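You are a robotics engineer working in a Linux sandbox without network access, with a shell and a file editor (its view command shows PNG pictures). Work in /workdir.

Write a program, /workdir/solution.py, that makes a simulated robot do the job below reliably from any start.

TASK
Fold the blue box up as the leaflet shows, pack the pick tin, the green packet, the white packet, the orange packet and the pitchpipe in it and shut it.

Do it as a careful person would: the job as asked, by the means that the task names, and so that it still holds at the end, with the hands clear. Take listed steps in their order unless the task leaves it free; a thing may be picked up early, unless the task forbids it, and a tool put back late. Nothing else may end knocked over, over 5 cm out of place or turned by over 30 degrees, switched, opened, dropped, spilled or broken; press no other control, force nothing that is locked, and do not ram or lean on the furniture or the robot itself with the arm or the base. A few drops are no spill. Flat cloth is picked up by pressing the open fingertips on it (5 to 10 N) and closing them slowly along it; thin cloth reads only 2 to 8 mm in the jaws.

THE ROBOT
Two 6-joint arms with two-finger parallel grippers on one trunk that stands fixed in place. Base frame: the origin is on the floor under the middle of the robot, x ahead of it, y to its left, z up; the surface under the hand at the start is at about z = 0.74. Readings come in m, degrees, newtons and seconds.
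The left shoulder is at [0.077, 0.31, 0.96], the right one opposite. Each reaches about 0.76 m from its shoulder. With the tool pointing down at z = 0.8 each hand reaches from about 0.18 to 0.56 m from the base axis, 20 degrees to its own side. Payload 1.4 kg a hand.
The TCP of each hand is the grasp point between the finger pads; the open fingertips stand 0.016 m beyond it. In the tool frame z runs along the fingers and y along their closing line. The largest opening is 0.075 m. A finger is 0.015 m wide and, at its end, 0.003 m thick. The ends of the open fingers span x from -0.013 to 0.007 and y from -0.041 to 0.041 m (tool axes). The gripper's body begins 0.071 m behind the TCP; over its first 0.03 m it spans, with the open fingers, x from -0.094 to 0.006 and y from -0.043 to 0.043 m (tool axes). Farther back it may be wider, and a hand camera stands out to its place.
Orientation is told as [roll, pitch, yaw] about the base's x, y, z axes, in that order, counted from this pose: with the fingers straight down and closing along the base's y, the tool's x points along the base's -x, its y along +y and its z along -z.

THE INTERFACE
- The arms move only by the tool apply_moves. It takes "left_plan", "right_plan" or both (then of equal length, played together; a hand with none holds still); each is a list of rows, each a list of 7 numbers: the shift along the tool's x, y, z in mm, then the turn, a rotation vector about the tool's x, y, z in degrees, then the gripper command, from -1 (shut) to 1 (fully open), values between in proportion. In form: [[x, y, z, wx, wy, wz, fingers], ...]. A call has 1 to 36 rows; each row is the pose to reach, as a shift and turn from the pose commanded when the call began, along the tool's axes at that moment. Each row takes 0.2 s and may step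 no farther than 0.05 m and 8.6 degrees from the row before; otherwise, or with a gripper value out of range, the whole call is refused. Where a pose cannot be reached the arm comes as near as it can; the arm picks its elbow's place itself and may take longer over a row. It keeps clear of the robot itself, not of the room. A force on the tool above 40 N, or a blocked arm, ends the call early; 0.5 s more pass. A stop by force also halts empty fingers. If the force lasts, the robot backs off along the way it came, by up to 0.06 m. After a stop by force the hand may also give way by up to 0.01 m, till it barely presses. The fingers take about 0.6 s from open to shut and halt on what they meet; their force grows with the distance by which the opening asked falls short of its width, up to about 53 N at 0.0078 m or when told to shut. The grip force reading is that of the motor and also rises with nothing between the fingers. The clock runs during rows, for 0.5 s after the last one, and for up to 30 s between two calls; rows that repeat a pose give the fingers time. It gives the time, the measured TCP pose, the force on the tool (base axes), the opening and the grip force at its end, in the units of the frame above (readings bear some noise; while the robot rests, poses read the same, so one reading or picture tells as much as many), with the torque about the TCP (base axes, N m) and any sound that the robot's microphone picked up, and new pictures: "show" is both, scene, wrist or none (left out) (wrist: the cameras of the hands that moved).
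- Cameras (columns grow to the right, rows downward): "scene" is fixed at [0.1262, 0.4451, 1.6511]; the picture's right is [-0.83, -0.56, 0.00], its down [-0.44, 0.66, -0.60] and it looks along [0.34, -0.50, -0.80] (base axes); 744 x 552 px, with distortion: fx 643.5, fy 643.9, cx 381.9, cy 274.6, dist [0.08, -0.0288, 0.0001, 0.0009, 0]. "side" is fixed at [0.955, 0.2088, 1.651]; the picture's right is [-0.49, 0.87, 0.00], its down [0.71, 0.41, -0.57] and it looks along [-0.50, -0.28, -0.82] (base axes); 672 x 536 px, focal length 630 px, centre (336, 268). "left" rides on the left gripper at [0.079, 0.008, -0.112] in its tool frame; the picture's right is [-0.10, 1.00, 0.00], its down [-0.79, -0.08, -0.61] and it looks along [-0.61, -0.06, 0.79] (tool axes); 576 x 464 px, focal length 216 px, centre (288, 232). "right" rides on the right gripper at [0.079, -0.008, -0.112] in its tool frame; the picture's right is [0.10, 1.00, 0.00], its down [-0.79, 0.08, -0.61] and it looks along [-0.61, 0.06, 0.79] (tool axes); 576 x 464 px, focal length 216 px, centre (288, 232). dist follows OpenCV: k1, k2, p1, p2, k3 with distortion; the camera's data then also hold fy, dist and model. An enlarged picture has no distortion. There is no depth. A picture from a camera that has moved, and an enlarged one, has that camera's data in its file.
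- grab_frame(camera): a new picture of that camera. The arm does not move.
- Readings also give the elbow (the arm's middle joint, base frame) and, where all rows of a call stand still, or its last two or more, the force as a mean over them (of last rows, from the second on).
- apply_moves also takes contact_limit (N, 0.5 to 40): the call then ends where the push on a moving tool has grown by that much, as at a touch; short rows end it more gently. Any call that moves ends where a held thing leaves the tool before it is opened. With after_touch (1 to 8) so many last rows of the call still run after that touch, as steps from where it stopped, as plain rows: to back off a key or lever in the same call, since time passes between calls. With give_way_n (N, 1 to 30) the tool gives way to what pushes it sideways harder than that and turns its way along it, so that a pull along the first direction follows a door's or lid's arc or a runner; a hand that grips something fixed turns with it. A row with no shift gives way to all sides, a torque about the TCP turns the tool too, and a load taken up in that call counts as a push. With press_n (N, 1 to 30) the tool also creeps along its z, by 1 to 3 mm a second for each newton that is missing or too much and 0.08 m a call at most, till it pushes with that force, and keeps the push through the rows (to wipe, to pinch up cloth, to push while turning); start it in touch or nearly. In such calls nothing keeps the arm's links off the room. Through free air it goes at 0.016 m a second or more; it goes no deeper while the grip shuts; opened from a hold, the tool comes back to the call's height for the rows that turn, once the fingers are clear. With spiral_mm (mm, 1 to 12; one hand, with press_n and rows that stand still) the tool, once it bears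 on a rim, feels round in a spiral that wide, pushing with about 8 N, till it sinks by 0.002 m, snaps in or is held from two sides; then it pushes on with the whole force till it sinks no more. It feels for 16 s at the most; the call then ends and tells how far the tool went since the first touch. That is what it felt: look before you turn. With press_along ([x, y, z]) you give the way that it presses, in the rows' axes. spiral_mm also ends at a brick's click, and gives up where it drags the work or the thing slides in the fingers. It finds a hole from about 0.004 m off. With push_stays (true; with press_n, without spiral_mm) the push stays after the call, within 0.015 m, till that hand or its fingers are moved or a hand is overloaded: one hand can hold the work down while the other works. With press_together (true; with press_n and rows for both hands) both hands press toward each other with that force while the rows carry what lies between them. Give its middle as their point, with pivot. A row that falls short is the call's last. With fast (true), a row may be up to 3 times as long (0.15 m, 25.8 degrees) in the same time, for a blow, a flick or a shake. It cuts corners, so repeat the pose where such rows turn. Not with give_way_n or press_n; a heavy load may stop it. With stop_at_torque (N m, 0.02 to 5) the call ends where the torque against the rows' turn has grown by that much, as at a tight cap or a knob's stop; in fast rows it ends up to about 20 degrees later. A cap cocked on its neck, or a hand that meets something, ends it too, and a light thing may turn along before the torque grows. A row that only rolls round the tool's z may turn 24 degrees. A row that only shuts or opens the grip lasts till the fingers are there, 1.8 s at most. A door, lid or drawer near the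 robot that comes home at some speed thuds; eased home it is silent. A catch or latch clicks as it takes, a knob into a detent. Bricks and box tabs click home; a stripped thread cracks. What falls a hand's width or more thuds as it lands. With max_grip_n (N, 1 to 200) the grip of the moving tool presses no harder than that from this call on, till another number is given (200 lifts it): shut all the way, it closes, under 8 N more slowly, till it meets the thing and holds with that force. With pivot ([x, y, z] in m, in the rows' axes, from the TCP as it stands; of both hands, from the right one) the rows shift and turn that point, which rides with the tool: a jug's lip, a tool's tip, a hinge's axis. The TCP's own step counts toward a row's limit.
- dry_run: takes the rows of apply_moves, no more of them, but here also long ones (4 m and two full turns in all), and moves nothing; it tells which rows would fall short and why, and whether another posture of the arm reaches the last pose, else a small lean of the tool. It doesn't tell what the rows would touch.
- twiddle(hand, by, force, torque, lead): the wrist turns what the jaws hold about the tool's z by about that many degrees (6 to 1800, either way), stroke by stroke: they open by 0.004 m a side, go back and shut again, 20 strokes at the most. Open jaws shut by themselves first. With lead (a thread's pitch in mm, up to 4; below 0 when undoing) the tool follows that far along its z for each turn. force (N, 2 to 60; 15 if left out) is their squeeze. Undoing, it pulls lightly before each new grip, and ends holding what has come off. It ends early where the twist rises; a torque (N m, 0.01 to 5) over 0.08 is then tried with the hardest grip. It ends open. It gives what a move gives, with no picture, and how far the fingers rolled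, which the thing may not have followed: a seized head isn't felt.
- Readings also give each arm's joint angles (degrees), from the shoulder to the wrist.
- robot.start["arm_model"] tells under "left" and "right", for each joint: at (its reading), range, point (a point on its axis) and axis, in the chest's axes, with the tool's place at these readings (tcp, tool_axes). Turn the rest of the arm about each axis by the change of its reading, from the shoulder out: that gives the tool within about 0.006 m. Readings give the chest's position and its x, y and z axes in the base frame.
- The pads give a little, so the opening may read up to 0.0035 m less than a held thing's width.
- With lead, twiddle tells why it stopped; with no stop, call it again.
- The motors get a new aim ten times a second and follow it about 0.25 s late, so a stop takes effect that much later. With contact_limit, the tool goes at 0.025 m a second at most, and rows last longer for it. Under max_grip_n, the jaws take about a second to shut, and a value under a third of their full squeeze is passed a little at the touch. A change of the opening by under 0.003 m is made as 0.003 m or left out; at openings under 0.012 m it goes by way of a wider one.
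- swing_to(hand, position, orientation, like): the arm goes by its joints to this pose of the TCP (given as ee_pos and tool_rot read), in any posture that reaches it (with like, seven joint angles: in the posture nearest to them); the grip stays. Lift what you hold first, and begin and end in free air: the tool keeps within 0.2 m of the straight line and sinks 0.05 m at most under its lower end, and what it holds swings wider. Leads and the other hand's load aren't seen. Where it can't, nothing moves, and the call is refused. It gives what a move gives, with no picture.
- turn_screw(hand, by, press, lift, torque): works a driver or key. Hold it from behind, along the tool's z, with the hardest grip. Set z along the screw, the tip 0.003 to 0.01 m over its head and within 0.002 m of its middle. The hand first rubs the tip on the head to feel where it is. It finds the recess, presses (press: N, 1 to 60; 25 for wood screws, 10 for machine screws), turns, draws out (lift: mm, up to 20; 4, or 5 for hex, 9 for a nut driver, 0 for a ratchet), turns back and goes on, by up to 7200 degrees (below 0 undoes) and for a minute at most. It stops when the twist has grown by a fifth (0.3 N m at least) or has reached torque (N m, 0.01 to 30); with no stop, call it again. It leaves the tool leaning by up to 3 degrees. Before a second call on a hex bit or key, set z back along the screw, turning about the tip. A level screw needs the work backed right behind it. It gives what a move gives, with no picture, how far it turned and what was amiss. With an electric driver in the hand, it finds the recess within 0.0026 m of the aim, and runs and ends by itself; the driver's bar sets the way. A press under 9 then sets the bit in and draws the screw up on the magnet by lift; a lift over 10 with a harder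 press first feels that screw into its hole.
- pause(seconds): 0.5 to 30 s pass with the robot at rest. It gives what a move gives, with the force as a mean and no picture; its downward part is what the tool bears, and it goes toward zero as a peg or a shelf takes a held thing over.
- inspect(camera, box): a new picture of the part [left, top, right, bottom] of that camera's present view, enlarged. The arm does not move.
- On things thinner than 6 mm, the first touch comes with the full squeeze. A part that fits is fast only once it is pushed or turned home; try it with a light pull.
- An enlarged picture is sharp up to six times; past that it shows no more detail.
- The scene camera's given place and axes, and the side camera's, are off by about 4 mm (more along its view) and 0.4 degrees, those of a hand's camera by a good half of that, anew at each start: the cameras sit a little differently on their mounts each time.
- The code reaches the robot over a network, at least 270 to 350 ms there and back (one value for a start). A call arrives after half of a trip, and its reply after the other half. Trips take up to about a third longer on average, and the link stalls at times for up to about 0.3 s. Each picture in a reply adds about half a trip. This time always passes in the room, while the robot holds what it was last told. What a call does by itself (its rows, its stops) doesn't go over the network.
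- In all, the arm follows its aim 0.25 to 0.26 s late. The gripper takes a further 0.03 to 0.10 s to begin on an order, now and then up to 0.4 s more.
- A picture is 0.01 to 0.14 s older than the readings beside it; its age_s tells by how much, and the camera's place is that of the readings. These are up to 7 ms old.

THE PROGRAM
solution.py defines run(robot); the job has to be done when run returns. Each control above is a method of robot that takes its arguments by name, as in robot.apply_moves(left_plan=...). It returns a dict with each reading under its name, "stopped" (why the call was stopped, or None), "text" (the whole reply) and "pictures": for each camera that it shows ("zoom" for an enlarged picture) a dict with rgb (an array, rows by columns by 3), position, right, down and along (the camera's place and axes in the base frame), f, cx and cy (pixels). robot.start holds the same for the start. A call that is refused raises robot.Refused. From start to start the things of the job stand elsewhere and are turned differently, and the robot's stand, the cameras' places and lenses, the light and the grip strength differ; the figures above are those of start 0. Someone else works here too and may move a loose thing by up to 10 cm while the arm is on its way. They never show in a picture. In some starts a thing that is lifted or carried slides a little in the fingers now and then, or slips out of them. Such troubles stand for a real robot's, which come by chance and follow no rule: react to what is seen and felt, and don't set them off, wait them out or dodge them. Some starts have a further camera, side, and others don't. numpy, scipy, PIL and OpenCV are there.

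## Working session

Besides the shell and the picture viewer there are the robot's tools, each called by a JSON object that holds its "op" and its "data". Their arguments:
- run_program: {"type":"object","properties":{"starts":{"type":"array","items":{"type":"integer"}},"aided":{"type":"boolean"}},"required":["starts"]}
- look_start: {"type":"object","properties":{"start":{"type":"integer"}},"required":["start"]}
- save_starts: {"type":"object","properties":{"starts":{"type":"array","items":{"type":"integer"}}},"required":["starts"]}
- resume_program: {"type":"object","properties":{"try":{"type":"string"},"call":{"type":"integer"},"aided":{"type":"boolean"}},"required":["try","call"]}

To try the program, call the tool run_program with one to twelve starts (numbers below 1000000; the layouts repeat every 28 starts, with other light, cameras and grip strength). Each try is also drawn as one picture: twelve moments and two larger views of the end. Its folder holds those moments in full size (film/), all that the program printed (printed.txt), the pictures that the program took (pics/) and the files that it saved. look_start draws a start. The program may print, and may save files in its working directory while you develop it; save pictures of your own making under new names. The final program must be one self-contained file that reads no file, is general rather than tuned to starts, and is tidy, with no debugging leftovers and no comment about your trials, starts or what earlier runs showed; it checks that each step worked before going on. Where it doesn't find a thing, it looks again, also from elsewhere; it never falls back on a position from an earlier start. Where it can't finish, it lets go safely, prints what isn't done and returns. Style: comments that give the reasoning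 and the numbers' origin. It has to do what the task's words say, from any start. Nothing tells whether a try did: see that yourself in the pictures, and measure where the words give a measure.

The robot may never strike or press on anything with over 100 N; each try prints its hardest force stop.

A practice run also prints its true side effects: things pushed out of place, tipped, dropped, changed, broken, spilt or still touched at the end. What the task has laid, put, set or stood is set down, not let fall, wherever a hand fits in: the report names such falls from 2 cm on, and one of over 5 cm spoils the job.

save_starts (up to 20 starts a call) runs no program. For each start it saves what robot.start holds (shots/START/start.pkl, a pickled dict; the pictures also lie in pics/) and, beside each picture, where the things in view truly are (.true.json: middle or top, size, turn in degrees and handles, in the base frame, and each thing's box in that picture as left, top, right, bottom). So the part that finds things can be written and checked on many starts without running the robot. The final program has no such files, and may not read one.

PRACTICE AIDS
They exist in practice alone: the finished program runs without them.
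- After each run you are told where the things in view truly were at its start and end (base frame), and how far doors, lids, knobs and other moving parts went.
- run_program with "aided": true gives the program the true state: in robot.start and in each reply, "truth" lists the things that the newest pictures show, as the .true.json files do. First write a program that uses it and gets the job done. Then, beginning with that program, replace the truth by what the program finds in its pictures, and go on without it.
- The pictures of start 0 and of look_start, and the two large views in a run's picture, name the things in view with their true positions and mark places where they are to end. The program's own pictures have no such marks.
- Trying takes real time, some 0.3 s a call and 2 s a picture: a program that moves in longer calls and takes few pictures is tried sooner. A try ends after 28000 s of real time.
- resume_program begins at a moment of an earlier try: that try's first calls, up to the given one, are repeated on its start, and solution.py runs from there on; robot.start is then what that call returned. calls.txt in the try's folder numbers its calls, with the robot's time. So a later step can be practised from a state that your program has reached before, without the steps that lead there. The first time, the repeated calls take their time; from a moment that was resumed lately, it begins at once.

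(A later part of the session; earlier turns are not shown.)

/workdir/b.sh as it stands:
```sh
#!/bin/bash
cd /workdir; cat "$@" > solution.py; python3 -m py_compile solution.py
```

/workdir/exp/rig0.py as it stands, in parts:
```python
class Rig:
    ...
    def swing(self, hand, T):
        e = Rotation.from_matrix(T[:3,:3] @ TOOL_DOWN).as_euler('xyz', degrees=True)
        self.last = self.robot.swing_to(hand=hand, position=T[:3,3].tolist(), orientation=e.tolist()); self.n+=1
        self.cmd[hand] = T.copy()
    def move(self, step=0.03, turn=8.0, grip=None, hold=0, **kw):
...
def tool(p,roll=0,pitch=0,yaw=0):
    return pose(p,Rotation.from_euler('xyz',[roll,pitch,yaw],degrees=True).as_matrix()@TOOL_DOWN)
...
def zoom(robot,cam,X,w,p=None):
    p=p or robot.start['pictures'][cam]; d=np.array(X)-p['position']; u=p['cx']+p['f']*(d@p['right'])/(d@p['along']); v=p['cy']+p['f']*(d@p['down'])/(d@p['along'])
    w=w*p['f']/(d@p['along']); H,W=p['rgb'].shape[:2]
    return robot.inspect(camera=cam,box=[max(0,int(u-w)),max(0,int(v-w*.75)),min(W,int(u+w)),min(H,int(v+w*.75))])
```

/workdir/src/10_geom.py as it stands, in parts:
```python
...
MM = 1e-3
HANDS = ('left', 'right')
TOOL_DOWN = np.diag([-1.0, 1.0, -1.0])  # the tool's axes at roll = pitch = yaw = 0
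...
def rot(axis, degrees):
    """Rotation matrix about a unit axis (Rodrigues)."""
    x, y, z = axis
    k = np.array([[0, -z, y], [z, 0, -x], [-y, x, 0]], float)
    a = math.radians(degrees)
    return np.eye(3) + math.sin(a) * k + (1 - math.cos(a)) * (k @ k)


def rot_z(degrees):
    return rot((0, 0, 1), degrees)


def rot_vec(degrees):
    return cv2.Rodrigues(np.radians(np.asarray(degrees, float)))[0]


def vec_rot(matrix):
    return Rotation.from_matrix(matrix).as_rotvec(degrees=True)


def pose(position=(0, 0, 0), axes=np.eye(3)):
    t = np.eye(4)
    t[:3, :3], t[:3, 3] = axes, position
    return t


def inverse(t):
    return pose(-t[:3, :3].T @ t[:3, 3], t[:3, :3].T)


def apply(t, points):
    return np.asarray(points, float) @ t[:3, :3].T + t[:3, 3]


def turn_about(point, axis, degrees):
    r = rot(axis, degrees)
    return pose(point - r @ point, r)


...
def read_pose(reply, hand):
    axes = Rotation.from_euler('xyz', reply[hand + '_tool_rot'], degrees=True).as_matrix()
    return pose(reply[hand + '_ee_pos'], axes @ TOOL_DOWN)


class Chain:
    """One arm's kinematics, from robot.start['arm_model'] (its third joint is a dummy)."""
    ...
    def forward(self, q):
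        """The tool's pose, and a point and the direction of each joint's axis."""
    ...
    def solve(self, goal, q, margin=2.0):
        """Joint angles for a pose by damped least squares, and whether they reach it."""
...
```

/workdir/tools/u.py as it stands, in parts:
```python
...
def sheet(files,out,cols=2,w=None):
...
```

View /workdir/v/a.jpg

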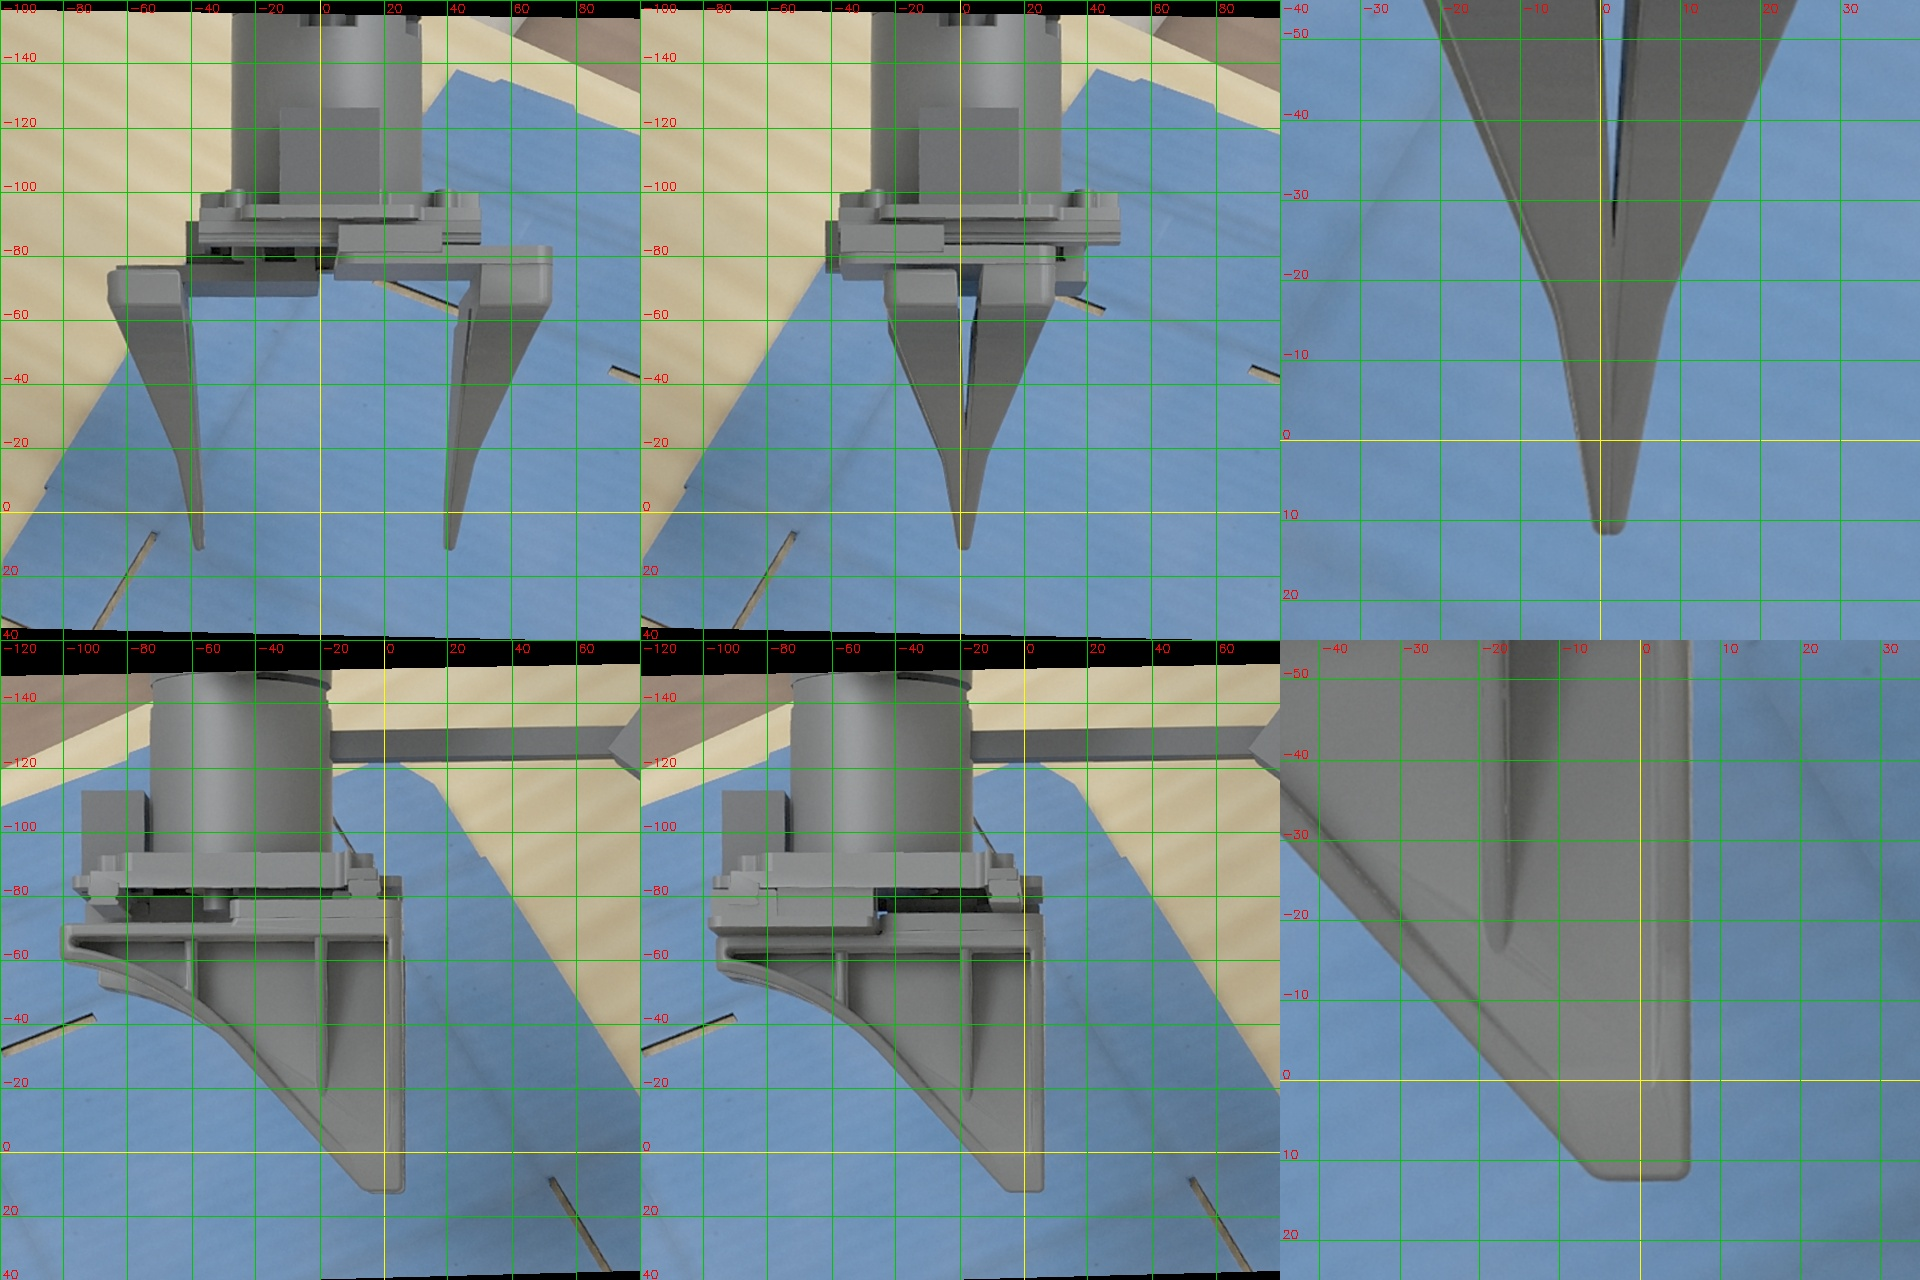

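```bash
cd /workdir; cat > exp/t_cal3.py <<'E'
import sys,pickle
exec(''.join(open(f'/workdir/src/{f}.py').read() for f in('10_geom','20_box','30_vision')))
np.set_printoptions(precision=3,suppress=True,linewidth=200)
def levers(ch,q):
    t,p,a=ch.forward(q)
    coms=[(p[1]+p[2])/2,(p[2]+p[3])/2,(p[3]+p[4])/2,p[5],apply(t,[-.044,0,-.11])]; m=[1.5,1.0,.45,.35,.7]
    tau=np.zeros(6)
    for j in range(1,6):
        for k in range(j-1,5): tau[j]+=np.cross(coms[k]-p[j],[0,0,-9.8*m[k]])@a[j]
    return tau
sets=[]
for d in sys.argv[1:]:
    _,start,out=pickle.load(open(d+'/fit.pkl','rb'))
    for hand in HANDS:
        ch=Chain(start,hand); o=[x for x in out if x[0]==hand]
        Q=np.array([ch.solve(x[2],x[1],0)[0] for x in o])
        G=np.array([levers(ch,q) for q in Q]); D=np.sign(np.diff(Q,axis=0,prepend=Q[:1]))
        sets.append((ch,Q,G,D,o))
print(sets[0][2][:5])
for mode in ('none','k','k+dir','k+dir+sg','k+dir+sg+gain'):
    def f(X,raw=False):
        r=[];pri=[]; sh=X[-24:]
        for i,(ch,Q,G,D,o) in enumerate(sets):
            x=X[i*15:i*15+15]
            for q,g,dd,z in list(zip(Q,G,D,o))[1:]:
                dq=x[:6].copy()
                if 'k' in mode: dq+=sh[:6]*g
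                if 'dir' in mode: dq+=sh[6:12]*dd
                if 'sg' in mode: dq+=sh[12:18]*np.tanh(g/.1)
                if 'gain' in mode: dq+=sh[18:24]*(q-[20,40,90,40,90,0])/100
                T=ch.forward(q+dq)[0]@pose(x[6:9]*MM,rot_vec(x[9:12]))
                T=pose([x[12]*MM,x[13]*MM,0])@turn_about(np.array([.43,-.05,0]),(0,0,1),x[14])@T
                r.append(np.r_[(apply(z[3],[0,0,.016])-apply(T,[0,0,.016]))*1000,3*vec_rot(z[3][:3,:3]@T[:3,:3].T)])
            pri+=[x[:6]*.1,x[6:9]*.2,x[9:12]*2,x[12:]*2]
        if raw: return np.array(r)
        return np.r_[np.ravel(r),np.concatenate(pri),sh*.5]
    s=least_squares(f,np.zeros(15*len(sets)+24),max_nfev=6); r=f(s.x,True)
    print(mode,r.std(0)*[1,1,1,1/3,1/3,1/3],'\n',s.x[-24:].reshape(4,6)); print(s.x[:-24].reshape(-1,15)[:,:12].round(2))
E
python3 exp/t_cal3.py runs/006_start0 runs/006_start5
```

```text
[[ 0.     8.772  4.207  0.746  0.107  0.   ]
 [ 0.     8.078  4.164  0.774  0.04   0.   ]
 [ 0.     9.059  5.094  0.598 -0.056  0.   ]
 [ 0.    12.89   5.216  0.286  0.274  0.   ]
 [ 0.     8.993  4.864  0.637  0.151  0.   ]]
none [0.795 0.821 0.837 0.147 0.15  0.168] 
 [[0. 0. 0. 0. 0. 0.]
 [0. 0. 0. 0. 0. 0.]
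 [0. 0. 0. 0. 0. 0.]
 [0. 0. 0. 0. 0. 0.]]
[[ 0.96 -0.59  1.37 -2.32  1.68  0.79 -0.99 -1.14 -3.63  0.08 -0.23  0.01]
 [ 0.73 -0.56  1.09 -2.01  1.43 -0.5   0.29 -0.06 -3.13  0.15 -0.19 -0.  ]
 [ 0.18 -0.49  1.03 -1.92 -0.73 -1.94 -0.19  0.15 -1.51 -0.04 -0.11  0.  ]
 [ 0.14 -0.56  1.3  -1.45  0.1   1.72  1.91  2.41 -5.12 -0.12 -0.03 -0.01]]
k [0.72  0.826 0.739 0.157 0.141 0.161] 
 [[-0.     0.065 -0.019  0.312  0.71   0.001]
 [ 0.     0.     0.     0.     0.     0.   ]
 [ 0.     0.     0.     0.     0.     0.   ]
 [ 0.     0.     0.     0.     0.     0.   ]]
[[ 0.9  -1.59  1.6  -2.25  1.56  0.76 -0.92 -1.15 -1.96  0.08 -0.28  0.01]
 [ 0.67 -1.56  1.3  -1.89  1.33 -0.52  0.25 -0.11 -1.26  0.14 -0.21 -0.  ]
 [ 0.11 -1.49  1.27 -1.85 -0.84 -1.97 -0.12  0.14  0.21 -0.04 -0.16  0.  ]
 [ 0.07 -1.55  1.5  -1.33 -0.    1.7   1.86  2.35 -3.26 -0.13 -0.04 -0.01]]
k+dir [0.674 0.708 0.737 0.174 0.123 0.136] 
 [[ 0.     0.069 -0.018  0.181  0.084  0.001]
 [-0.042 -0.051 -0.032 -0.035 -0.115 -0.067]
 [ 0.     0.     0.     0.     0.     0.   ]
 [ 0.     0.     0.     0.     0.     0.   ]]
[[ 0.89 -1.66  1.68 -2.33  1.61  0.72 -0.87 -1.12 -2.03  0.03 -0.19  0.01]
 [ 0.67 -1.56  1.3  -1.9   1.39 -0.44  0.31 -0.25 -1.53  0.18 -0.22  0.  ]
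 [ 0.11 -1.53  1.32 -1.92 -0.79 -1.99 -0.08  0.22  0.03 -0.08 -0.08  0.  ]
 [ 0.07 -1.56  1.51 -1.34  0.05  1.78  1.92  2.22 -3.52 -0.09 -0.06 -0.01]]
k+dir+sg [0.655 0.696 0.742 0.169 0.115 0.136] 
 [[ 0.     0.067 -0.019  0.058 -0.099  0.001]
 [-0.043 -0.055 -0.04  -0.047 -0.112 -0.068]
 [ 0.    -0.214  0.202  0.174  0.059  0.008]
 [ 0.     0.     0.     0.     0.     0.   ]]
[[ 0.89 -1.42  1.51 -2.46  1.59  0.72 -0.94 -1.09 -2.08  0.02 -0.2   0.01]
 [ 0.66 -1.32  1.09 -1.95  1.41 -0.49  0.25 -0.04 -1.48  0.13 -0.23 -0.  ]
 [ 0.11 -1.29  1.15 -2.05 -0.81 -1.99 -0.15  0.25 -0.04 -0.1  -0.09  0.  ]
 [ 0.07 -1.32  1.29 -1.39  0.07  1.72  1.87  2.43 -3.48 -0.14 -0.06 -0.01]]
k+dir+sg+gain [0.546 0.658 0.702 0.163 0.111 0.151] 
 [[ 0.     0.17  -0.241  0.327 -0.384  0.001]
 [-0.08  -0.034 -0.013 -0.038 -0.115 -0.062]
 [-0.    -0.381  0.362  0.129  0.008  0.006]
 [ 0.985 -1.612 -0.655 -0.193 -0.088 -0.062]]
[[ 0.85 -2.5   2.52 -2.54  1.71  0.82 -0.65 -0.74 -1.28  0.05 -0.14  0.  ]
 [ 0.66 -2.33  2.07 -2.01  1.47 -0.47  0.46 -0.36 -0.95  0.12 -0.18  0.  ]
 [ 0.06 -2.38  2.18 -2.14 -0.68 -1.89  0.15  0.58  0.77 -0.06 -0.02  0.  ]
 [ 0.06 -2.33  2.28 -1.45  0.13  1.75  2.06  2.1  -2.97 -0.14 -0.01 -0.01]]
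```

```bash
cd /workdir; cat >> exp/rig0.py <<'E'

OFF0={'left':np.array([0.96,-0.59,1.37,-2.32,1.68,0.79]),'right':np.array([0.73,-0.56,1.09,-2.01,1.43,-0.5])}
TIP=pose([0,0,0.016])
class X(Rig):
    """tip poses in the box frame (mm), with start 0's joint offsets"""
    def __init__(s,robot):
        import pickle
        super().__init__(robot)
        st=pickle.load(open('/workdir/shots/0/start.pkl','rb')); s.st=st
        s.ch={h:Chain(st,h) for h in HANDS}; s.setbox()
    def setbox(s):
        bx=[t for t in s.last['truth'] if t['name']=='blue box'][0]
        s.B=pose([*bx['centre'][:2],0.74],rot_z(bx['yaw']+90))
    def q(s,h): return s.ch[h].solve(read_pose(s.last,h),np.array(s.last[h+'_joint angles'])[Chain.USED],0)[0]
    def P(s,h,p,roll=0,pitch=0,yaw=0):
        # tilt by roll and pitch about the box's axes after the yaw
        R=rot((0,1,0),pitch)@rot((1,0,0),roll)@rot_z(yaw)@TOOL_DOWN
        T=s.B@pose(np.array(p)*MM,R)@inverse(TIP)
        q,ok=s.ch[h].solve(T,s.q(h)+OFF0[h],0)
        if not ok: print('UNREACHABLE',h,p,roll,pitch,yaw,q.round())
        return s.ch[h].forward(q-OFF0[h])[0]
    def tip(s,h): return (inverse(s.B)@s.ch[h].forward(s.q(h)+OFF0[h])[0]@TIP)[:3,3]*1000
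    def rep(s,tag=''):
        r=s.last; tr=r.get('truth',[])
        bx=[t for t in tr if t['name']=='blue box'][0]
        print(s.n,tag,*[f"{h[0]}{s.tip(h).round(1)} F{np.round(r[h+'_ft_force']).astype(int)}" for h in HANDS],
          bx['centre'],bx['yaw'],bx['tilt'],' '.join(''.join(w[0] for w in t['name'].split()[2:])+':'+str(round(t['now'])) for t in tr if 'now' in t and abs(t['now'])>=1), r.get('sound',''))
    def z(s,cam,p,w):
        s.n+=1; return zoom(s.robot,cam,apply(s.B,np.array(p)*MM),w*MM,s.st['pictures'][cam])
E
cat > exp/e3.py <<'E'
def run(robot):
    g=X(robot); P=g.P
    g.swing('right',P('right',[0,-30,80],25)); g.swing('left',P('left',[0,150,80],-25))
    g.move(grip={'left':-1,'right':-1},hold=2); g.rep()
    g.move(right=P('right',[0,-30,12],25),left=P('left',[0,145,12],-25)); g.rep()
    for z in (6,3,0,-3,-6):
        g.move(right=P('right',[0,-30,z],25),left=P('left',[0,145,z],-25)); g.rep(z)
    g.move(right=P('right',[0,-30,-9],25),left=P('left',[0,145,-3],-25)); g.rep()
    for b in (139,135,131,127):
        g.move(left=P('left',[0,b,-3],-25)); g.rep(b)
    g.z('side',[0,110,10],70)
    for th in (5,10,20,30,45):
        a=math.radians(th)
        g.move(left=P('left',[0,86.5+41*math.cos(a),41*math.sin(a)],-25),step=0.004); g.rep(th)
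        if th in(20,45): g.z('side',[0,110,10],70)
    g.move(left=P('left',[0,150,50],-25),show='scene'); g.rep('rel')
    g.z('side',[0,110,10],70)
E
./b.sh src/10_geom.py exp/rig0.py exp/e3.py
cat > last.sh <<'E'
#!/bin/bash
cd /workdir; d=$(ls -d runs/*|tail -1); echo $d; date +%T; cat $d/printed.txt | cut -c1-${1:-220} | tail -${2:-80}
python3 - $d <<'P'
import sys; sys.path.insert(0,'/workdir/tools')
from u import *
f=sorted(glob.glob(sys.argv[1]+'/pics/*zoom.png'))[-12:]
if f: sheet(f,'/workdir/v/a.jpg',min(len(f),4),400)
P
E
chmod +x last.sh
```

```text
(no output)
```

{"op": "run_program", "data": {"starts": [0], "aided": true}}

```text
start 0: the program ran to its end; ended at 28 s after 24 calls; force stops 0; side effects: hand brush tipped; hand brush was pushed out of place; spares box is still touched; picture: runs/008_start0/film.png
truly, at the start (base frame, m): blue box middle [0.43, -0.06, 0.741], turned -85.0 degrees; pick tin middle [0.619, 0.153, 0.748], turned -83.0 degrees; blue box inside top [0.432, -0.06, 0.743], turned -85.0 degrees; green packet middle [0.54, 0.152, 0.749], turned 97.0 degrees; white packet middle [0.37, 0.199, 0.748], turned 78.0 degrees; orange packet middle [0.446, -0.323, 0.75], turned 163.0 degrees; pitchpipe middle [0.589, -0.294, 0.748], turned -115.0 degrees; hand brush middle [0.405, 0.385, 0.889], turned -88.0 degrees; blue box right front ear middle [0.344, -0.178, 0.741], turned to -0.0 degrees (shut 90.0, open 0.0); blue box wall top middle [0.309, -0.071, 0.741], turned to -0.0 degrees (shut 90.0, open 0.0); blue box inner wall middle [0.282, -0.074, 0.741], turned to 0.0 degrees (shut 90.0, open 0.0); blue box front wall middle [0.336, -0.069, 0.741], turned to -0.0 degrees (shut 90.0, open 0.0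); blue box right side middle [0.441, -0.169, 0.741], turned to 0.0 degrees (shut 90.0, open 0.0); sponge middle [0.402, 0.675, 0.866]; blue box left front ear middle [0.323, 0.041, 0.741], turned to -0.0 degrees (shut 90.0, open 0.0); blue box left side middle [0.42, 0.05, 0.741], turned to 0.0 degrees (shut 90.0, open 0.0)
truly, at the end (base frame, m): blue box middle [0.432, -0.094, 0.741], turned -91.0 degrees; pick tin middle [0.619, 0.153, 0.748], turned -83.0 degrees; blue box inside top [0.433, -0.094, 0.743], turned -91.0 degrees; green packet middle [0.542, 0.152, 0.749], turned 100.0 degrees; white packet middle [0.37, 0.199, 0.748], turned 78.0 degrees; orange packet middle [0.446, -0.323, 0.75], turned 163.0 degrees; pitchpipe middle [0.589, -0.294, 0.748], turned -115.0 degrees; blue box front wall middle [0.336, -0.092, 0.741], turned to -0.0 degrees (shut 90.0, open 0.0); blue box back wall middle [0.527, -0.096, 0.741], turned to 0.0 degrees (shut 90.0, open 0.0); blue box left side middle [0.434, 0.016, 0.741], turned to 0.0 degrees (shut 90.0, open 0.0); blue box right side middle [0.429, -0.204, 0.741], turned to 0.0 degrees (shut 90.0, open 0.0); hand brush middle [0.492, 0.121, 0.772], turned -56.0 degrees; blue box wall top middle [0.309, -0.091, 0.742], turned to 0.0 degrees (shut 90.0, open 0.0); blue box left front ear middle [0.337, 0.018, 0.742], turned to 0.0 degrees (shut 90.0, open 0.0); blue box right back ear middle [0.524, -0.206, 0.742], turned to 0.3 degrees (shut 90.0, open 0.0); blue box right front ear middle [0.332, -0.202, 0.742], turned to 0.0 degrees (shut 90.0, open 0.0)
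truly, parts that move: blue box right front ear turns from 90 (shut) to 0 (open) degrees: -0 at the start, -0 to -0 on the way, 0 at the end; blue box wall top turns from 90 (shut) to 0 (open) degrees: -0 at the start, -0 to -0 on the way, 0 at the end; blue box inner wall turns from 90 (shut) to 0 (open) degrees: 0 at the start, 0 to 0 on the way, 0 at the end; blue box front wall turns from 90 (shut) to 0 (open) degrees: -0 at the start, -0 to -0 on the way, -0 at the end; blue box right side turns from 90 (shut) to 0 (open) degrees: 0 at the start, 0 to 0 on the way, 0 at the end; blue box left front ear turns from 90 (shut) to 0 (open) degrees: -0 at the start, -0 to -0 on the way, 0 at the end; blue box left side turns from 90 (shut) to 0 (open) degrees: 0 at the start, 0 to 0 on the way, 0 at the end; blue box back wall turns from 90 (shut) to 0 (open) degrees: -0 at the start, -0 to -0 on the way, 0 at the end
3  l[  1.4 150.6  80.8] F[-4  1  1] r[  0.1 -29.9  80.9] F[1 0 0] [0.43, -0.088, 0.742] -89.0 0  
4  l[ 17.  137.5  21.4] F[-2  0 18] r[  0.4 -29.8  14.6] F[-1 -1  3] [0.432, -0.094, 0.742] -91.0 0  
5 6 l[ 21.4 134.8  19. ] F[-4  1 22] r[  0.4 -29.5   8.6] F[ 0 -1  2] [0.432, -0.094, 0.742] -91.0 0  
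6 3 l[ 23.8 133.5  17.4] F[-4 -1 24] r[  1.  -29.5   5.2] F[ 0 -1  1] [0.432, -0.094, 0.742] -91.0 0  
7 0 l[ 27.3 131.6  15.2] F[-5 -2 24] r[ -0.3 -29.7   2.1] F[-3 -1  4] [0.432, -0.094, 0.741] -91.0 0  
8 -3 l[ 26.1 131.8  12.7] F[-6 -1 27] r[ -0.8 -29.    1.5] F[-4 -3  7] [0.432, -0.094, 0.741] -91.0 0  
9 -6 l[ 26.  132.3  10.2] F[-6 -1 26] r[ -1.1 -28.9   1.1] F[-1 -2  8] [0.432, -0.094, 0.741] -91.0 0  
10  l[ 28.3 131.2  13.6] F[-6  0 24] r[ -1.2 -28.6   0.4] F[ 1 -3 12] [0.432, -0.094, 0.741] -91.0 0  
11 139 l[ 2.600e+00  1.371e+02 -1.000e-01] F[-1  0  2] r[ -1.5 -28.5   0.7] F[ 0 -4 12] [0.432, -0.094, 0.741] -91.0 0  
12 135 l[ -0.3 135.3  -1.1] F[-5  2  2] r[ -1.5 -28.5   0.7] F[ 0 -5 12] [0.432, -0.094, 0.741] -91.0 0  
13 131 l[ -1.3 132.   -1.9] F[-5  2  3] r[ -1.5 -28.5   0.7] F[ 1 -4 13] [0.432, -0.094, 0.741] -91.0 0  
14 127 l[ -0.9 127.2  -1.7] F[-4  2  1] r[ -1.5 -28.4   0.7] F[ 0 -4 12] [0.432, -0.094, 0.741] -91.0 0  
16 5 l[ -0.7 127.1   1.9] F[ 0  0 -3] r[ -1.5 -28.4   0.7] F[ 1 -4 13] [0.432, -0.094, 0.741] -91.0 0  
17 10 l[ -0.5 127.8   6.1] F[ 0  0 -2] r[ -1.5 -28.4   0.7] F[ 0 -4 13] [0.432, -0.094, 0.741] -91.0 0  
18 20 l[ -1.2 125.5  13. ] F[ 0  0 -2] r[ -1.5 -28.4   0.7] F[ 0 -4 13] [0.432, -0.094, 0.741] -91.0 0  
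20 30 l[ -1.2 122.6  19.5] F[ 0  1 -1] r[ -1.5 -28.3   0.7] F[ 1 -4 13] [0.432, -0.094, 0.741] -91.0 0  
21 45 l[ -1.  115.4  27.7] F[ 0  0 -2] r[ -1.5 -28.3   0.7] F[ 1 -4 13] [0.432, -0.094, 0.741] -91.0 0  
23 rel l[  0.  150.7  47.6] F[ 4  0 -2] r[ -1.5 -28.3   0.7] F[ 2 -4 13] [0.432, -0.094, 0.741] -91.0 0
```

```bash
/workdir/last.sh
```

```text
runs/008_start0
12:15:19
3  l[  1.4 150.6  80.8] F[-4  1  1] r[  0.1 -29.9  80.9] F[1 0 0] [0.43, -0.088, 0.742] -89.0 0  
4  l[ 17.  137.5  21.4] F[-2  0 18] r[  0.4 -29.8  14.6] F[-1 -1  3] [0.432, -0.094, 0.742] -91.0 0  
5 6 l[ 21.4 134.8  19. ] F[-4  1 22] r[  0.4 -29.5   8.6] F[ 0 -1  2] [0.432, -0.094, 0.742] -91.0 0  
6 3 l[ 23.8 133.5  17.4] F[-4 -1 24] r[  1.  -29.5   5.2] F[ 0 -1  1] [0.432, -0.094, 0.742] -91.0 0  
7 0 l[ 27.3 131.6  15.2] F[-5 -2 24] r[ -0.3 -29.7   2.1] F[-3 -1  4] [0.432, -0.094, 0.741] -91.0 0  
8 -3 l[ 26.1 131.8  12.7] F[-6 -1 27] r[ -0.8 -29.    1.5] F[-4 -3  7] [0.432, -0.094, 0.741] -91.0 0  
9 -6 l[ 26.  132.3  10.2] F[-6 -1 26] r[ -1.1 -28.9   1.1] F[-1 -2  8] [0.432, -0.094, 0.741] -91.0 0  
10  l[ 28.3 131.2  13.6] F[-6  0 24] r[ -1.2 -28.6   0.4] F[ 1 -3 12] [0.432, -0.094, 0.741] -91.0 0  
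11 139 l[ 2.600e+00  1.371e+02 -1.000e-01] F[-1  0  2] r[ -1.5 -28.5   0.7] F[ 0 -4 12] [0.432, -0.094, 0.741] -91.0 0  
12 135 l[ -0.3 135.3  -1.1] F[-5  2  2] r[ -1.5 -28.5   0.7] F[ 0 -5 12] [0.432, -0.094, 0.741] -91.0 0  
13 131 l[ -1.3 132.   -1.9] F[-5  2  3] r[ -1.5 -28.5   0.7] F[ 1 -4 13] [0.432, -0.094, 0.741] -91.0 0  
14 127 l[ -0.9 127.2  -1.7] F[-4  2  1] r[ -1.5 -28.4   0.7] F[ 0 -4 12] [0.432, -0.094, 0.741] -91.0 0  
16 5 l[ -0.7 127.1   1.9] F[ 0  0 -3] r[ -1.5 -28.4   0.7] F[ 1 -4 13] [0.432, -0.094, 0.741] -91.0 0  
17 10 l[ -0.5 127.8   6.1] F[ 0  0 -2] r[ -1.5 -28.4   0.7] F[ 0 -4 13] [0.432, -0.094, 0.741] -91.0 0  
18 20 l[ -1.2 125.5  13. ] F[ 0  0 -2] r[ -1.5 -28.4   0.7] F[ 0 -4 13] [0.432, -0.094, 0.741] -91.0 0  
20 30 l[ -1.2 122.6  19.5] F[ 0  1 -1] r[ -1.5 -28.3   0.7] F[ 1 -4 13] [0.432, -0.094, 0.741] -91.0 0  
21 45 l[ -1.  115.4  27.7] F[ 0  0 -2] r[ -1.5 -28.3   0.7] F[ 1 -4 13] [0.432, -0.094, 0.741] -91.0 0  
23 rel l[  0.  150.7  47.6] F[ 4  0 -2] r[ -1.5 -28.3   0.7] F[ 2 -4 13] [0.432, -0.094, 0.741] -91.0 0  
```

View /workdir/v/a.jpg

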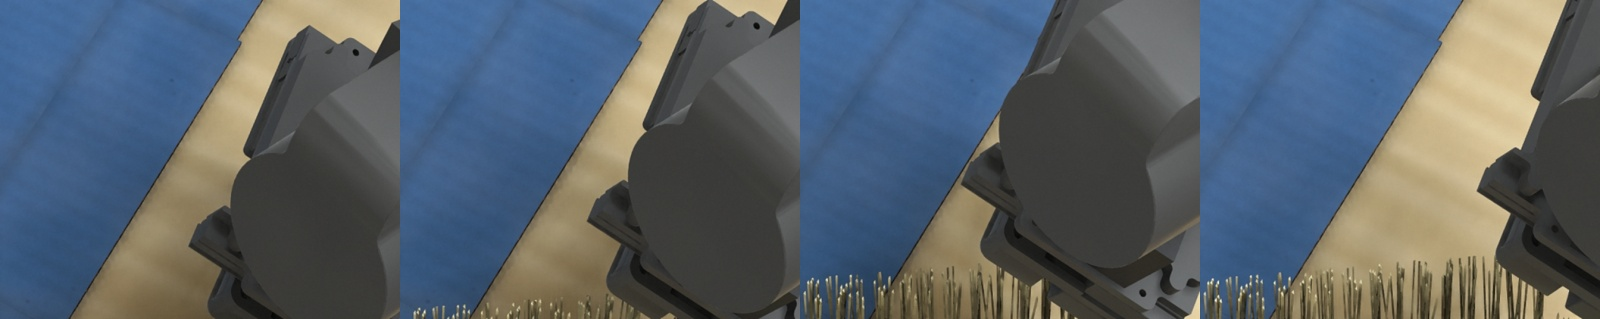

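```bash
cd /workdir; cat >> exp/rig0.py <<'E'
    def w(s,h,box=(168,130,408,310)):
        s.n+=1; return s.robot.inspect(camera=h,box=list(box))
    def begin(g):
        g.swing('left',tool([0.26,0.40,1.0])); g.swing('left',tool([0.25,0.12,1.0],0,-10))
        g.swing('right',tool([0.33,-0.2,0.93]))
        g.move(grip={'left':-1,'right':-1},hold=2)
np.set_printoptions(suppress=True)
TIP=pose([0,0,0.0145])
E
cat > exp/e3.py <<'E'
def run(robot):
    g=X(robot); P=g.P; g.begin()
    g.move(right=P('right',[0,-30,80],25),left=P('left',[-20,145,120],-15))
    g.move(right=P('right',[0,-30,12],25),left=P('left',[0,145,12],-25)); g.rep()
    g.move(right=P('right',[0,-30,-7],25),left=P('left',[0,145,-2],-25),step=0.005); g.rep()
    for b in (139,135,131,127):
        g.move(left=P('left',[0,b,-2],-25)); g.rep(b)
    g.w('left')
    for th in (5,10,20,30,45):
        a=math.radians(th)
        g.move(left=P('left',[0,86.5+41*math.cos(a),41*math.sin(a)],-25),step=0.004); g.rep(th)
        if th in(20,45): g.w('left')
    g.move(left=P('left',[0,150,50],-25)); g.rep('rel')
    g.w('left')
E
./b.sh src/10_geom.py exp/rig0.py exp/e3.py
```

```text
(no output)
```

{"op": "run_program", "data": {"starts": [0], "aided": true}}

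```text
start 0: the program ran to its end; ended at 27 s after 21 calls; force stops 0; side effects: spares box is still touched; picture: runs/009_start0/film.png
truly, at the start (base frame, m): blue box middle [0.43, -0.06, 0.741], turned -85.0 degrees; pick tin middle [0.619, 0.153, 0.748], turned -83.0 degrees; blue box inside top [0.432, -0.06, 0.743], turned -85.0 degrees; green packet middle [0.54, 0.152, 0.749], turned 97.0 degrees; white packet middle [0.37, 0.199, 0.748], turned 78.0 degrees; orange packet middle [0.446, -0.323, 0.75], turned 163.0 degrees; pitchpipe middle [0.589, -0.294, 0.748], turned -115.0 degrees; hand brush middle [0.405, 0.385, 0.889], turned -88.0 degrees; blue box right front ear middle [0.344, -0.178, 0.741], turned to -0.0 degrees (shut 90.0, open 0.0); blue box wall top middle [0.309, -0.071, 0.741], turned to -0.0 degrees (shut 90.0, open 0.0); blue box inner wall middle [0.282, -0.074, 0.741], turned to 0.0 degrees (shut 90.0, open 0.0); blue box front wall middle [0.336, -0.069, 0.741], turned to -0.0 degrees (shut 90.0, open 0.0); blue box right side middle [0.441, -0.169, 0.741], turned to 0.0 degrees (shut 90.0, open 0.0); sponge middle [0.402, 0.675, 0.866]; blue box left front ear middle [0.323, 0.041, 0.741], turned to -0.0 degrees (shut 90.0, open 0.0); blue box left side middle [0.42, 0.05, 0.741], turned to 0.0 degrees (shut 90.0, open 0.0)
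truly, at the end (base frame, m): blue box middle [0.43, -0.059, 0.741], turned -85.0 degrees; pick tin middle [0.619, 0.153, 0.748], turned -83.0 degrees; blue box inside top [0.432, -0.059, 0.743], turned -85.0 degrees; green packet middle [0.54, 0.152, 0.749], turned 97.0 degrees; white packet middle [0.37, 0.199, 0.748], turned 78.0 degrees; orange packet middle [0.446, -0.323, 0.75], turned 163.0 degrees; pitchpipe middle [0.589, -0.294, 0.748], turned -115.0 degrees; blue box right side middle [0.441, -0.169, 0.741], turned to 0.0 degrees (shut 90.0, open 0.0); blue box left side middle [0.42, 0.05, 0.741], turned to 0.0 degrees (shut 90.0, open 0.0); blue box front wall middle [0.336, -0.068, 0.741], turned to 0.0 degrees (shut 90.0, open 0.0); blue box back wall middle [0.525, -0.051, 0.741], turned to 0.0 degrees (shut 90.0, open 0.0); blue box right front ear middle [0.344, -0.178, 0.742], turned to 0.0 degrees (shut 90.0, open 0.0); blue box left back ear middle [0.514, 0.059, 0.741], turned to 0.0 degrees (shut 90.0, open 0.0); blue box right back ear middle [0.535, -0.16, 0.741], turned to 0.0 degrees (shut 90.0, open 0.0); blue box wall top middle [0.309, -0.071, 0.742], turned to -0.0 degrees (shut 90.0, open 0.0); blue box left front ear middle [0.323, 0.041, 0.742], turned to -0.0 degrees (shut 90.0, open 0.0)
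truly, parts that move: blue box right front ear turns from 90 (shut) to 0 (open) degrees: -0 at the start, -0 to -0 on the way, 0 at the end; blue box wall top turns from 90 (shut) to 0 (open) degrees: -0 at the start, -0 to -0 on the way, -0 at the end; blue box inner wall turns from 90 (shut) to 0 (open) degrees: 0 at the start, 0 to 0 on the way, 0 at the end; blue box front wall turns from 90 (shut) to 0 (open) degrees: -0 at the start, -0 to -0 on the way, 0 at the end; blue box right side turns from 90 (shut) to 0 (open) degrees: 0 at the start, 0 to 0 on the way, 0 at the end; blue box left front ear turns from 90 (shut) to 0 (open) degrees: -0 at the start, -0 to -0 on the way, -0 at the end; blue box left side turns from 90 (shut) to 0 (open) degrees: 0 at the start, 0 to 0 on the way, 0 at the end; blue box right back ear turns from 90 (shut) to 0 (open) degrees: 0 at the start, 0 to 0 on the way, 0 at the end
6  l[ -1.  146.   13.1] F[0 0 1] r[ -0.9 -29.4  13.8] F[-1 -1  2] [0.43, -0.06, 0.741] -85.0 0  
7  l[ -0.4 146.3  -0.8] F[-2  1  1] r[ -1.9 -28.    2.2] F[-3 -5 12] [0.43, -0.06, 0.741] -85.0 0  
8 139 l[ -1.7 143.4  -0.9] F[-4  4  4] r[ -1.9 -28.    2.2] F[-4 -4 12] [0.43, -0.06, 0.741] -85.0 0  
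9 135 l[ -1.8 141.8  -0.7] F[-3  7  6] r[ -1.9 -28.    2.2] F[-2 -4 11] [0.43, -0.06, 0.741] -85.0 0  
10 131 l[ -1.7 140.3  -1.3] F[-4  6  8] r[ -1.9 -28.    2.2] F[-2 -5 12] [0.43, -0.06, 0.741] -85.0 0  
11 127 l[ -2.4 139.7  -1.3] F[-4 10 10] r[ -1.8 -28.    2.2] F[-3 -4 12] [0.43, -0.06, 0.741] -85.0 0  
13 5 l[ -1.3 131.7   2.1] F[-2  1  0] r[ -1.9 -27.9   2.2] F[-2 -5 10] [0.43, -0.06, 0.741] -85.0 0  
14 10 l[  0.1 129.5   5.1] F[ 2  0 -3] r[ -1.9 -27.9   2.2] F[-1 -4 12] [0.43, -0.06, 0.741] -85.0 0  
15 20 l[ -0.2 127.   10.9] F[ 0  0 -2] r[ -1.9 -27.9   2.2] F[-2 -4 12] [0.43, -0.06, 0.741] -85.0 0  
17 30 l[  0.8 123.7  18.9] F[ 4 -2 -3] r[ -1.9 -27.9   2.2] F[-1 -4 12] [0.43, -0.06, 0.741] -85.0 0  
18 45 l[ -0.7 116.3  26.4] F[ 2  0 -2] r[ -1.9 -27.8   2.2] F[-1 -4 12] [0.43, -0.06, 0.741] -85.0 0  
20 rel l[  1.  149.   48.7] F[ 5 -1 -1] r[ -1.9 -27.8   2.2] F[-2 -4 12] [0.43, -0.059, 0.741] -85.0 0
```

```bash
/workdir/last.sh 200 0
```

```text
runs/009_start0
12:17:15
```

View /workdir/v/a.jpg

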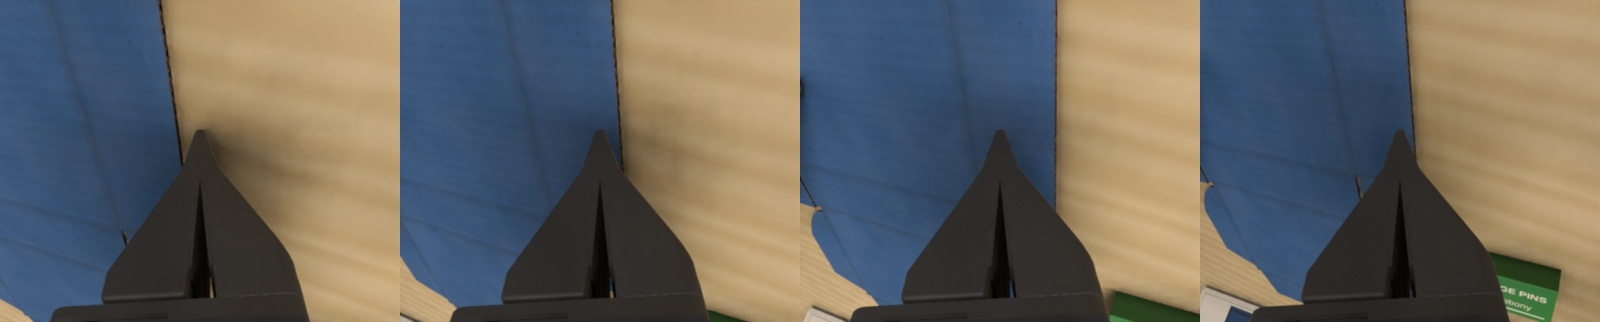

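```bash
cd /workdir; cat > exp/e3.py <<'E'
def run(robot):
    g=X(robot); P=g.P; g.n=0
    g.cmd={'left':P('left',[0,145,12],-25),'right':P('right',[0,-30,12],25)}
    g.move(right=P('right',[0,-30,-7],25),left=P('left',[0,145,12],-25),step=0.005); g.rep()
    for tilt in (-10,-25):
        g.move(left=P('left',[0,137,10],tilt));g.move(left=P('left',[0,137,-2],tilt),step=0.004); g.rep('land')
        for b in (133,129,125):
            g.move(left=P('left',[0,b,-2+(137-b)*math.tan(math.radians(-tilt))*.6],tilt)); g.rep(b)
        g.w('left')
        z0=-2+12*math.tan(math.radians(-tilt))*.6
        for th in (5,10,20,30,45):
            a=math.radians(th)
            g.move(left=P('left',[0,86.5+38.5*math.cos(a),z0+42*math.sin(a)],tilt),step=0.004); g.rep(th)
            if th in(20,45): g.w('left')
        g.move(left=P('left',[0,150,50],tilt)); g.rep('rel')
        g.w('left')
        if [t for t in g.last['truth'] if t['name']=='blue box left side'][0]['now']>5: break
E
./b.sh src/10_geom.py exp/rig0.py exp/e3.py
```

```text
(no output)
```

{"op": "resume_program", "data": {"try": "runs/009_start0", "call": 6, "aided": true}}

```text
start 0: the program ran to its end; ended at 45 s after 31 calls; force stops 0; side effects: spares box is still touched; picture: runs/010_start0/film.png
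truly, at the start (base frame, m): blue box middle [0.43, -0.06, 0.741], turned -85.0 degrees; pick tin middle [0.619, 0.153, 0.748], turned -83.0 degrees; blue box inside top [0.432, -0.06, 0.743], turned -85.0 degrees; green packet middle [0.54, 0.152, 0.749], turned 97.0 degrees; white packet middle [0.37, 0.199, 0.748], turned 78.0 degrees; orange packet middle [0.446, -0.323, 0.75], turned 163.0 degrees; pitchpipe middle [0.589, -0.294, 0.748], turned -115.0 degrees; hand brush middle [0.405, 0.385, 0.889], turned -88.0 degrees; blue box right front ear middle [0.344, -0.178, 0.741], turned to -0.0 degrees (shut 90.0, open 0.0); blue box wall top middle [0.309, -0.071, 0.741], turned to -0.0 degrees (shut 90.0, open 0.0); blue box inner wall middle [0.282, -0.074, 0.741], turned to 0.0 degrees (shut 90.0, open 0.0); blue box front wall middle [0.336, -0.069, 0.741], turned to -0.0 degrees (shut 90.0, open 0.0); blue box right side middle [0.441, -0.169, 0.741], turned to 0.0 degrees (shut 90.0, open 0.0); sponge middle [0.402, 0.675, 0.866]; blue box left front ear middle [0.323, 0.041, 0.741], turned to -0.0 degrees (shut 90.0, open 0.0); blue box left side middle [0.42, 0.05, 0.741], turned to 0.0 degrees (shut 90.0, open 0.0)
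truly, at the end (base frame, m): blue box middle [0.43, -0.059, 0.741], turned -85.0 degrees; pick tin middle [0.619, 0.153, 0.748], turned -83.0 degrees; blue box inside top [0.432, -0.059, 0.743], turned -85.0 degrees; green packet middle [0.54, 0.152, 0.749], turned 97.0 degrees; white packet middle [0.37, 0.199, 0.748], turned 78.0 degrees; orange packet middle [0.446, -0.323, 0.75], turned 163.0 degrees; pitchpipe middle [0.589, -0.294, 0.748], turned -115.0 degrees; blue box right side middle [0.441, -0.169, 0.741], turned to 0.0 degrees (shut 90.0, open 0.0); blue box left side middle [0.42, 0.05, 0.742], turned to 0.4 degrees (shut 90.0, open 0.0); blue box front wall middle [0.335, -0.068, 0.741], turned to 0.0 degrees (shut 90.0, open 0.0); blue box back wall middle [0.525, -0.05, 0.741], turned to 0.0 degrees (shut 90.0, open 0.0); blue box right front ear middle [0.344, -0.178, 0.742], turned to 0.0 degrees (shut 90.0, open 0.0); blue box left back ear middle [0.514, 0.059, 0.742], turned to 0.0 degrees (shut 90.0, open 0.0); blue box right back ear middle [0.535, -0.16, 0.742], turned to 0.0 degrees (shut 90.0, open 0.0); blue box wall top middle [0.309, -0.071, 0.742], turned to -0.0 degrees (shut 90.0, open 0.0); blue box left front ear middle [0.323, 0.041, 0.742], turned to -0.0 degrees (shut 90.0, open 0.0)
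truly, parts that move: blue box right front ear turns from 90 (shut) to 0 (open) degrees: -0 at the start, -0 to -0 on the way, 0 at the end; blue box wall top turns from 90 (shut) to 0 (open) degrees: -0 at the start, -0 to -0 on the way, -0 at the end; blue box inner wall turns from 90 (shut) to 0 (open) degrees: 0 at the start, 0 to 0 on the way, 0 at the end; blue box front wall turns from 90 (shut) to 0 (open) degrees: -0 at the start, -0 to -0 on the way, 0 at the end; blue box right side turns from 90 (shut) to 0 (open) degrees: 0 at the start, 0 to 0 on the way, 0 at the end; blue box left front ear turns from 90 (shut) to 0 (open) degrees: -0 at the start, -0 to -0 on the way, -0 at the end; blue box left side turns from 90 (shut) to 0 (open) degrees: 0 at the start, 0 to 3 on the way, 0.4 at the end; blue box right back ear turns from 90 (shut) to 0 (open) degrees: 0 at the start, 0 to 0 on the way, 0 at the end
1  l[ -0.9 146.6  12.6] F[-1  1  1] r[ -2.2 -27.7   2.2] F[-3 -4 13] [0.43, -0.06, 0.741] -85.0 0  
3 land l[ -0.6 137.    0. ] F[-2  0  1] r[ -2.2 -27.6   2.4] F[-2 -4 12] [0.43, -0.06, 0.741] -85.0 0  
4 133 l[ -1.4 134.1  -0.6] F[-4  3  2] r[ -2.2 -27.6   2.4] F[-3 -4 12] [0.43, -0.06, 0.741] -85.0 0  
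5 129 l[ -1.3 132.5  -0.4] F[-4  3  1] r[ -2.2 -27.6   2.4] F[-2 -4 12] [0.43, -0.06, 0.741] -85.0 0  
6 125 l[ -1.3 132.1  -0.2] F[-4  5  2] r[ -2.2 -27.6   2.3] F[-2 -4 12] [0.43, -0.06, 0.741] -85.0 0  
8 5 l[ -1.3 132.1   0.5] F[-1  3  0] r[ -2.2 -27.6   2.3] F[-2 -3 12] [0.43, -0.06, 0.741] -85.0 0  
9 10 l[ -1.3 131.9   3.3] F[ 2  1 -2] r[ -2.2 -27.6   2.4] F[-2 -5 12] [0.43, -0.06, 0.741] -85.0 0 ls:3 
10 20 l[  0.7 124.8  12.3] F[ 2  0 -4] r[ -2.2 -27.5   2.4] F[-1 -4 12] [0.43, -0.06, 0.741] -85.0 0 ls:1 
12 30 l[ -0.4 121.2  17.8] F[ 0  0 -2] r[ -2.2 -27.5   2.4] F[-2 -4 13] [0.43, -0.06, 0.741] -85.0 0 ls:1 
13 45 l[  0.6 115.1  26.2] F[ 1  0 -2] r[ -2.2 -27.5   2.4] F[-1 -3 12] [0.43, -0.06, 0.741] -85.0 0 ls:1 
15 rel l[ -0.8 150.   48.6] F[ 6 -3 -2] r[ -2.2 -27.5   2.4] F[-1 -5 11] [0.43, -0.06, 0.741] -85.0 0 ls:1 
18 land l[  0.4 137.4  -0.7] F[-5  1  4] r[ -2.2 -27.4   2.4] F[-1 -4 12] [0.43, -0.059, 0.741] -85.0 0 ls:1 
19 133 l[  1. 134.   0.] F[-4  2  1] r[ -2.2 -27.4   2.4] F[-1 -4 12] [0.43, -0.059, 0.741] -85.0 0 ls:1 
20 129 l[ -0.3 132.6   0.6] F[-4  3  2] r[ -2.2 -27.4   2.4] F[-1 -4 11] [0.43, -0.059, 0.741] -85.0 0 ls:1 
21 125 l[ -0.9 132.1   0.1] F[-4  4  1] r[ -2.2 -27.4   2.4] F[-1 -4 12] [0.43, -0.059, 0.741] -85.0 0  
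23 5 l[ -2.3 131.9   1.7] F[-2  4 -1] r[ -2.2 -27.4   2.4] F[ 0 -4 12] [0.43, -0.059, 0.741] -85.0 0  
24 10 l[ -2.2 128.2   6.5] F[ 3 -1 -2] r[ -2.2 -27.4   2.4] F[ 0 -4 12] [0.43, -0.059, 0.741] -85.0 0  
25 20 l[ -0.3 124.7  13. ] F[ 0  0 -2] r[ -2.2 -27.4   2.4] F[ 0 -4 12] [0.43, -0.059, 0.741] -85.0 0  
27 30 l[  0.8 121.7  19.8] F[-1  0 -2] r[ -2.2 -27.3   2.4] F[ 0 -4 13] [0.43, -0.059, 0.741] -85.0 0  
28 45 l[  0.5 115.3  27.9] F[ 0  0 -2] r[ -2.2 -27.3   2.4] F[-1 -4 13] [0.43, -0.059, 0.741] -85.0 0  
30 rel l[  0.3 150.3  49. ] F[ 4  0 -2] r[ -2.2 -27.3   2.4] F[ 0 -4 12] [0.43, -0.059, 0.741] -85.0 0
```

```bash
/workdir/last.sh 200 0
```

```text
runs/010_start0
12:19:49
```

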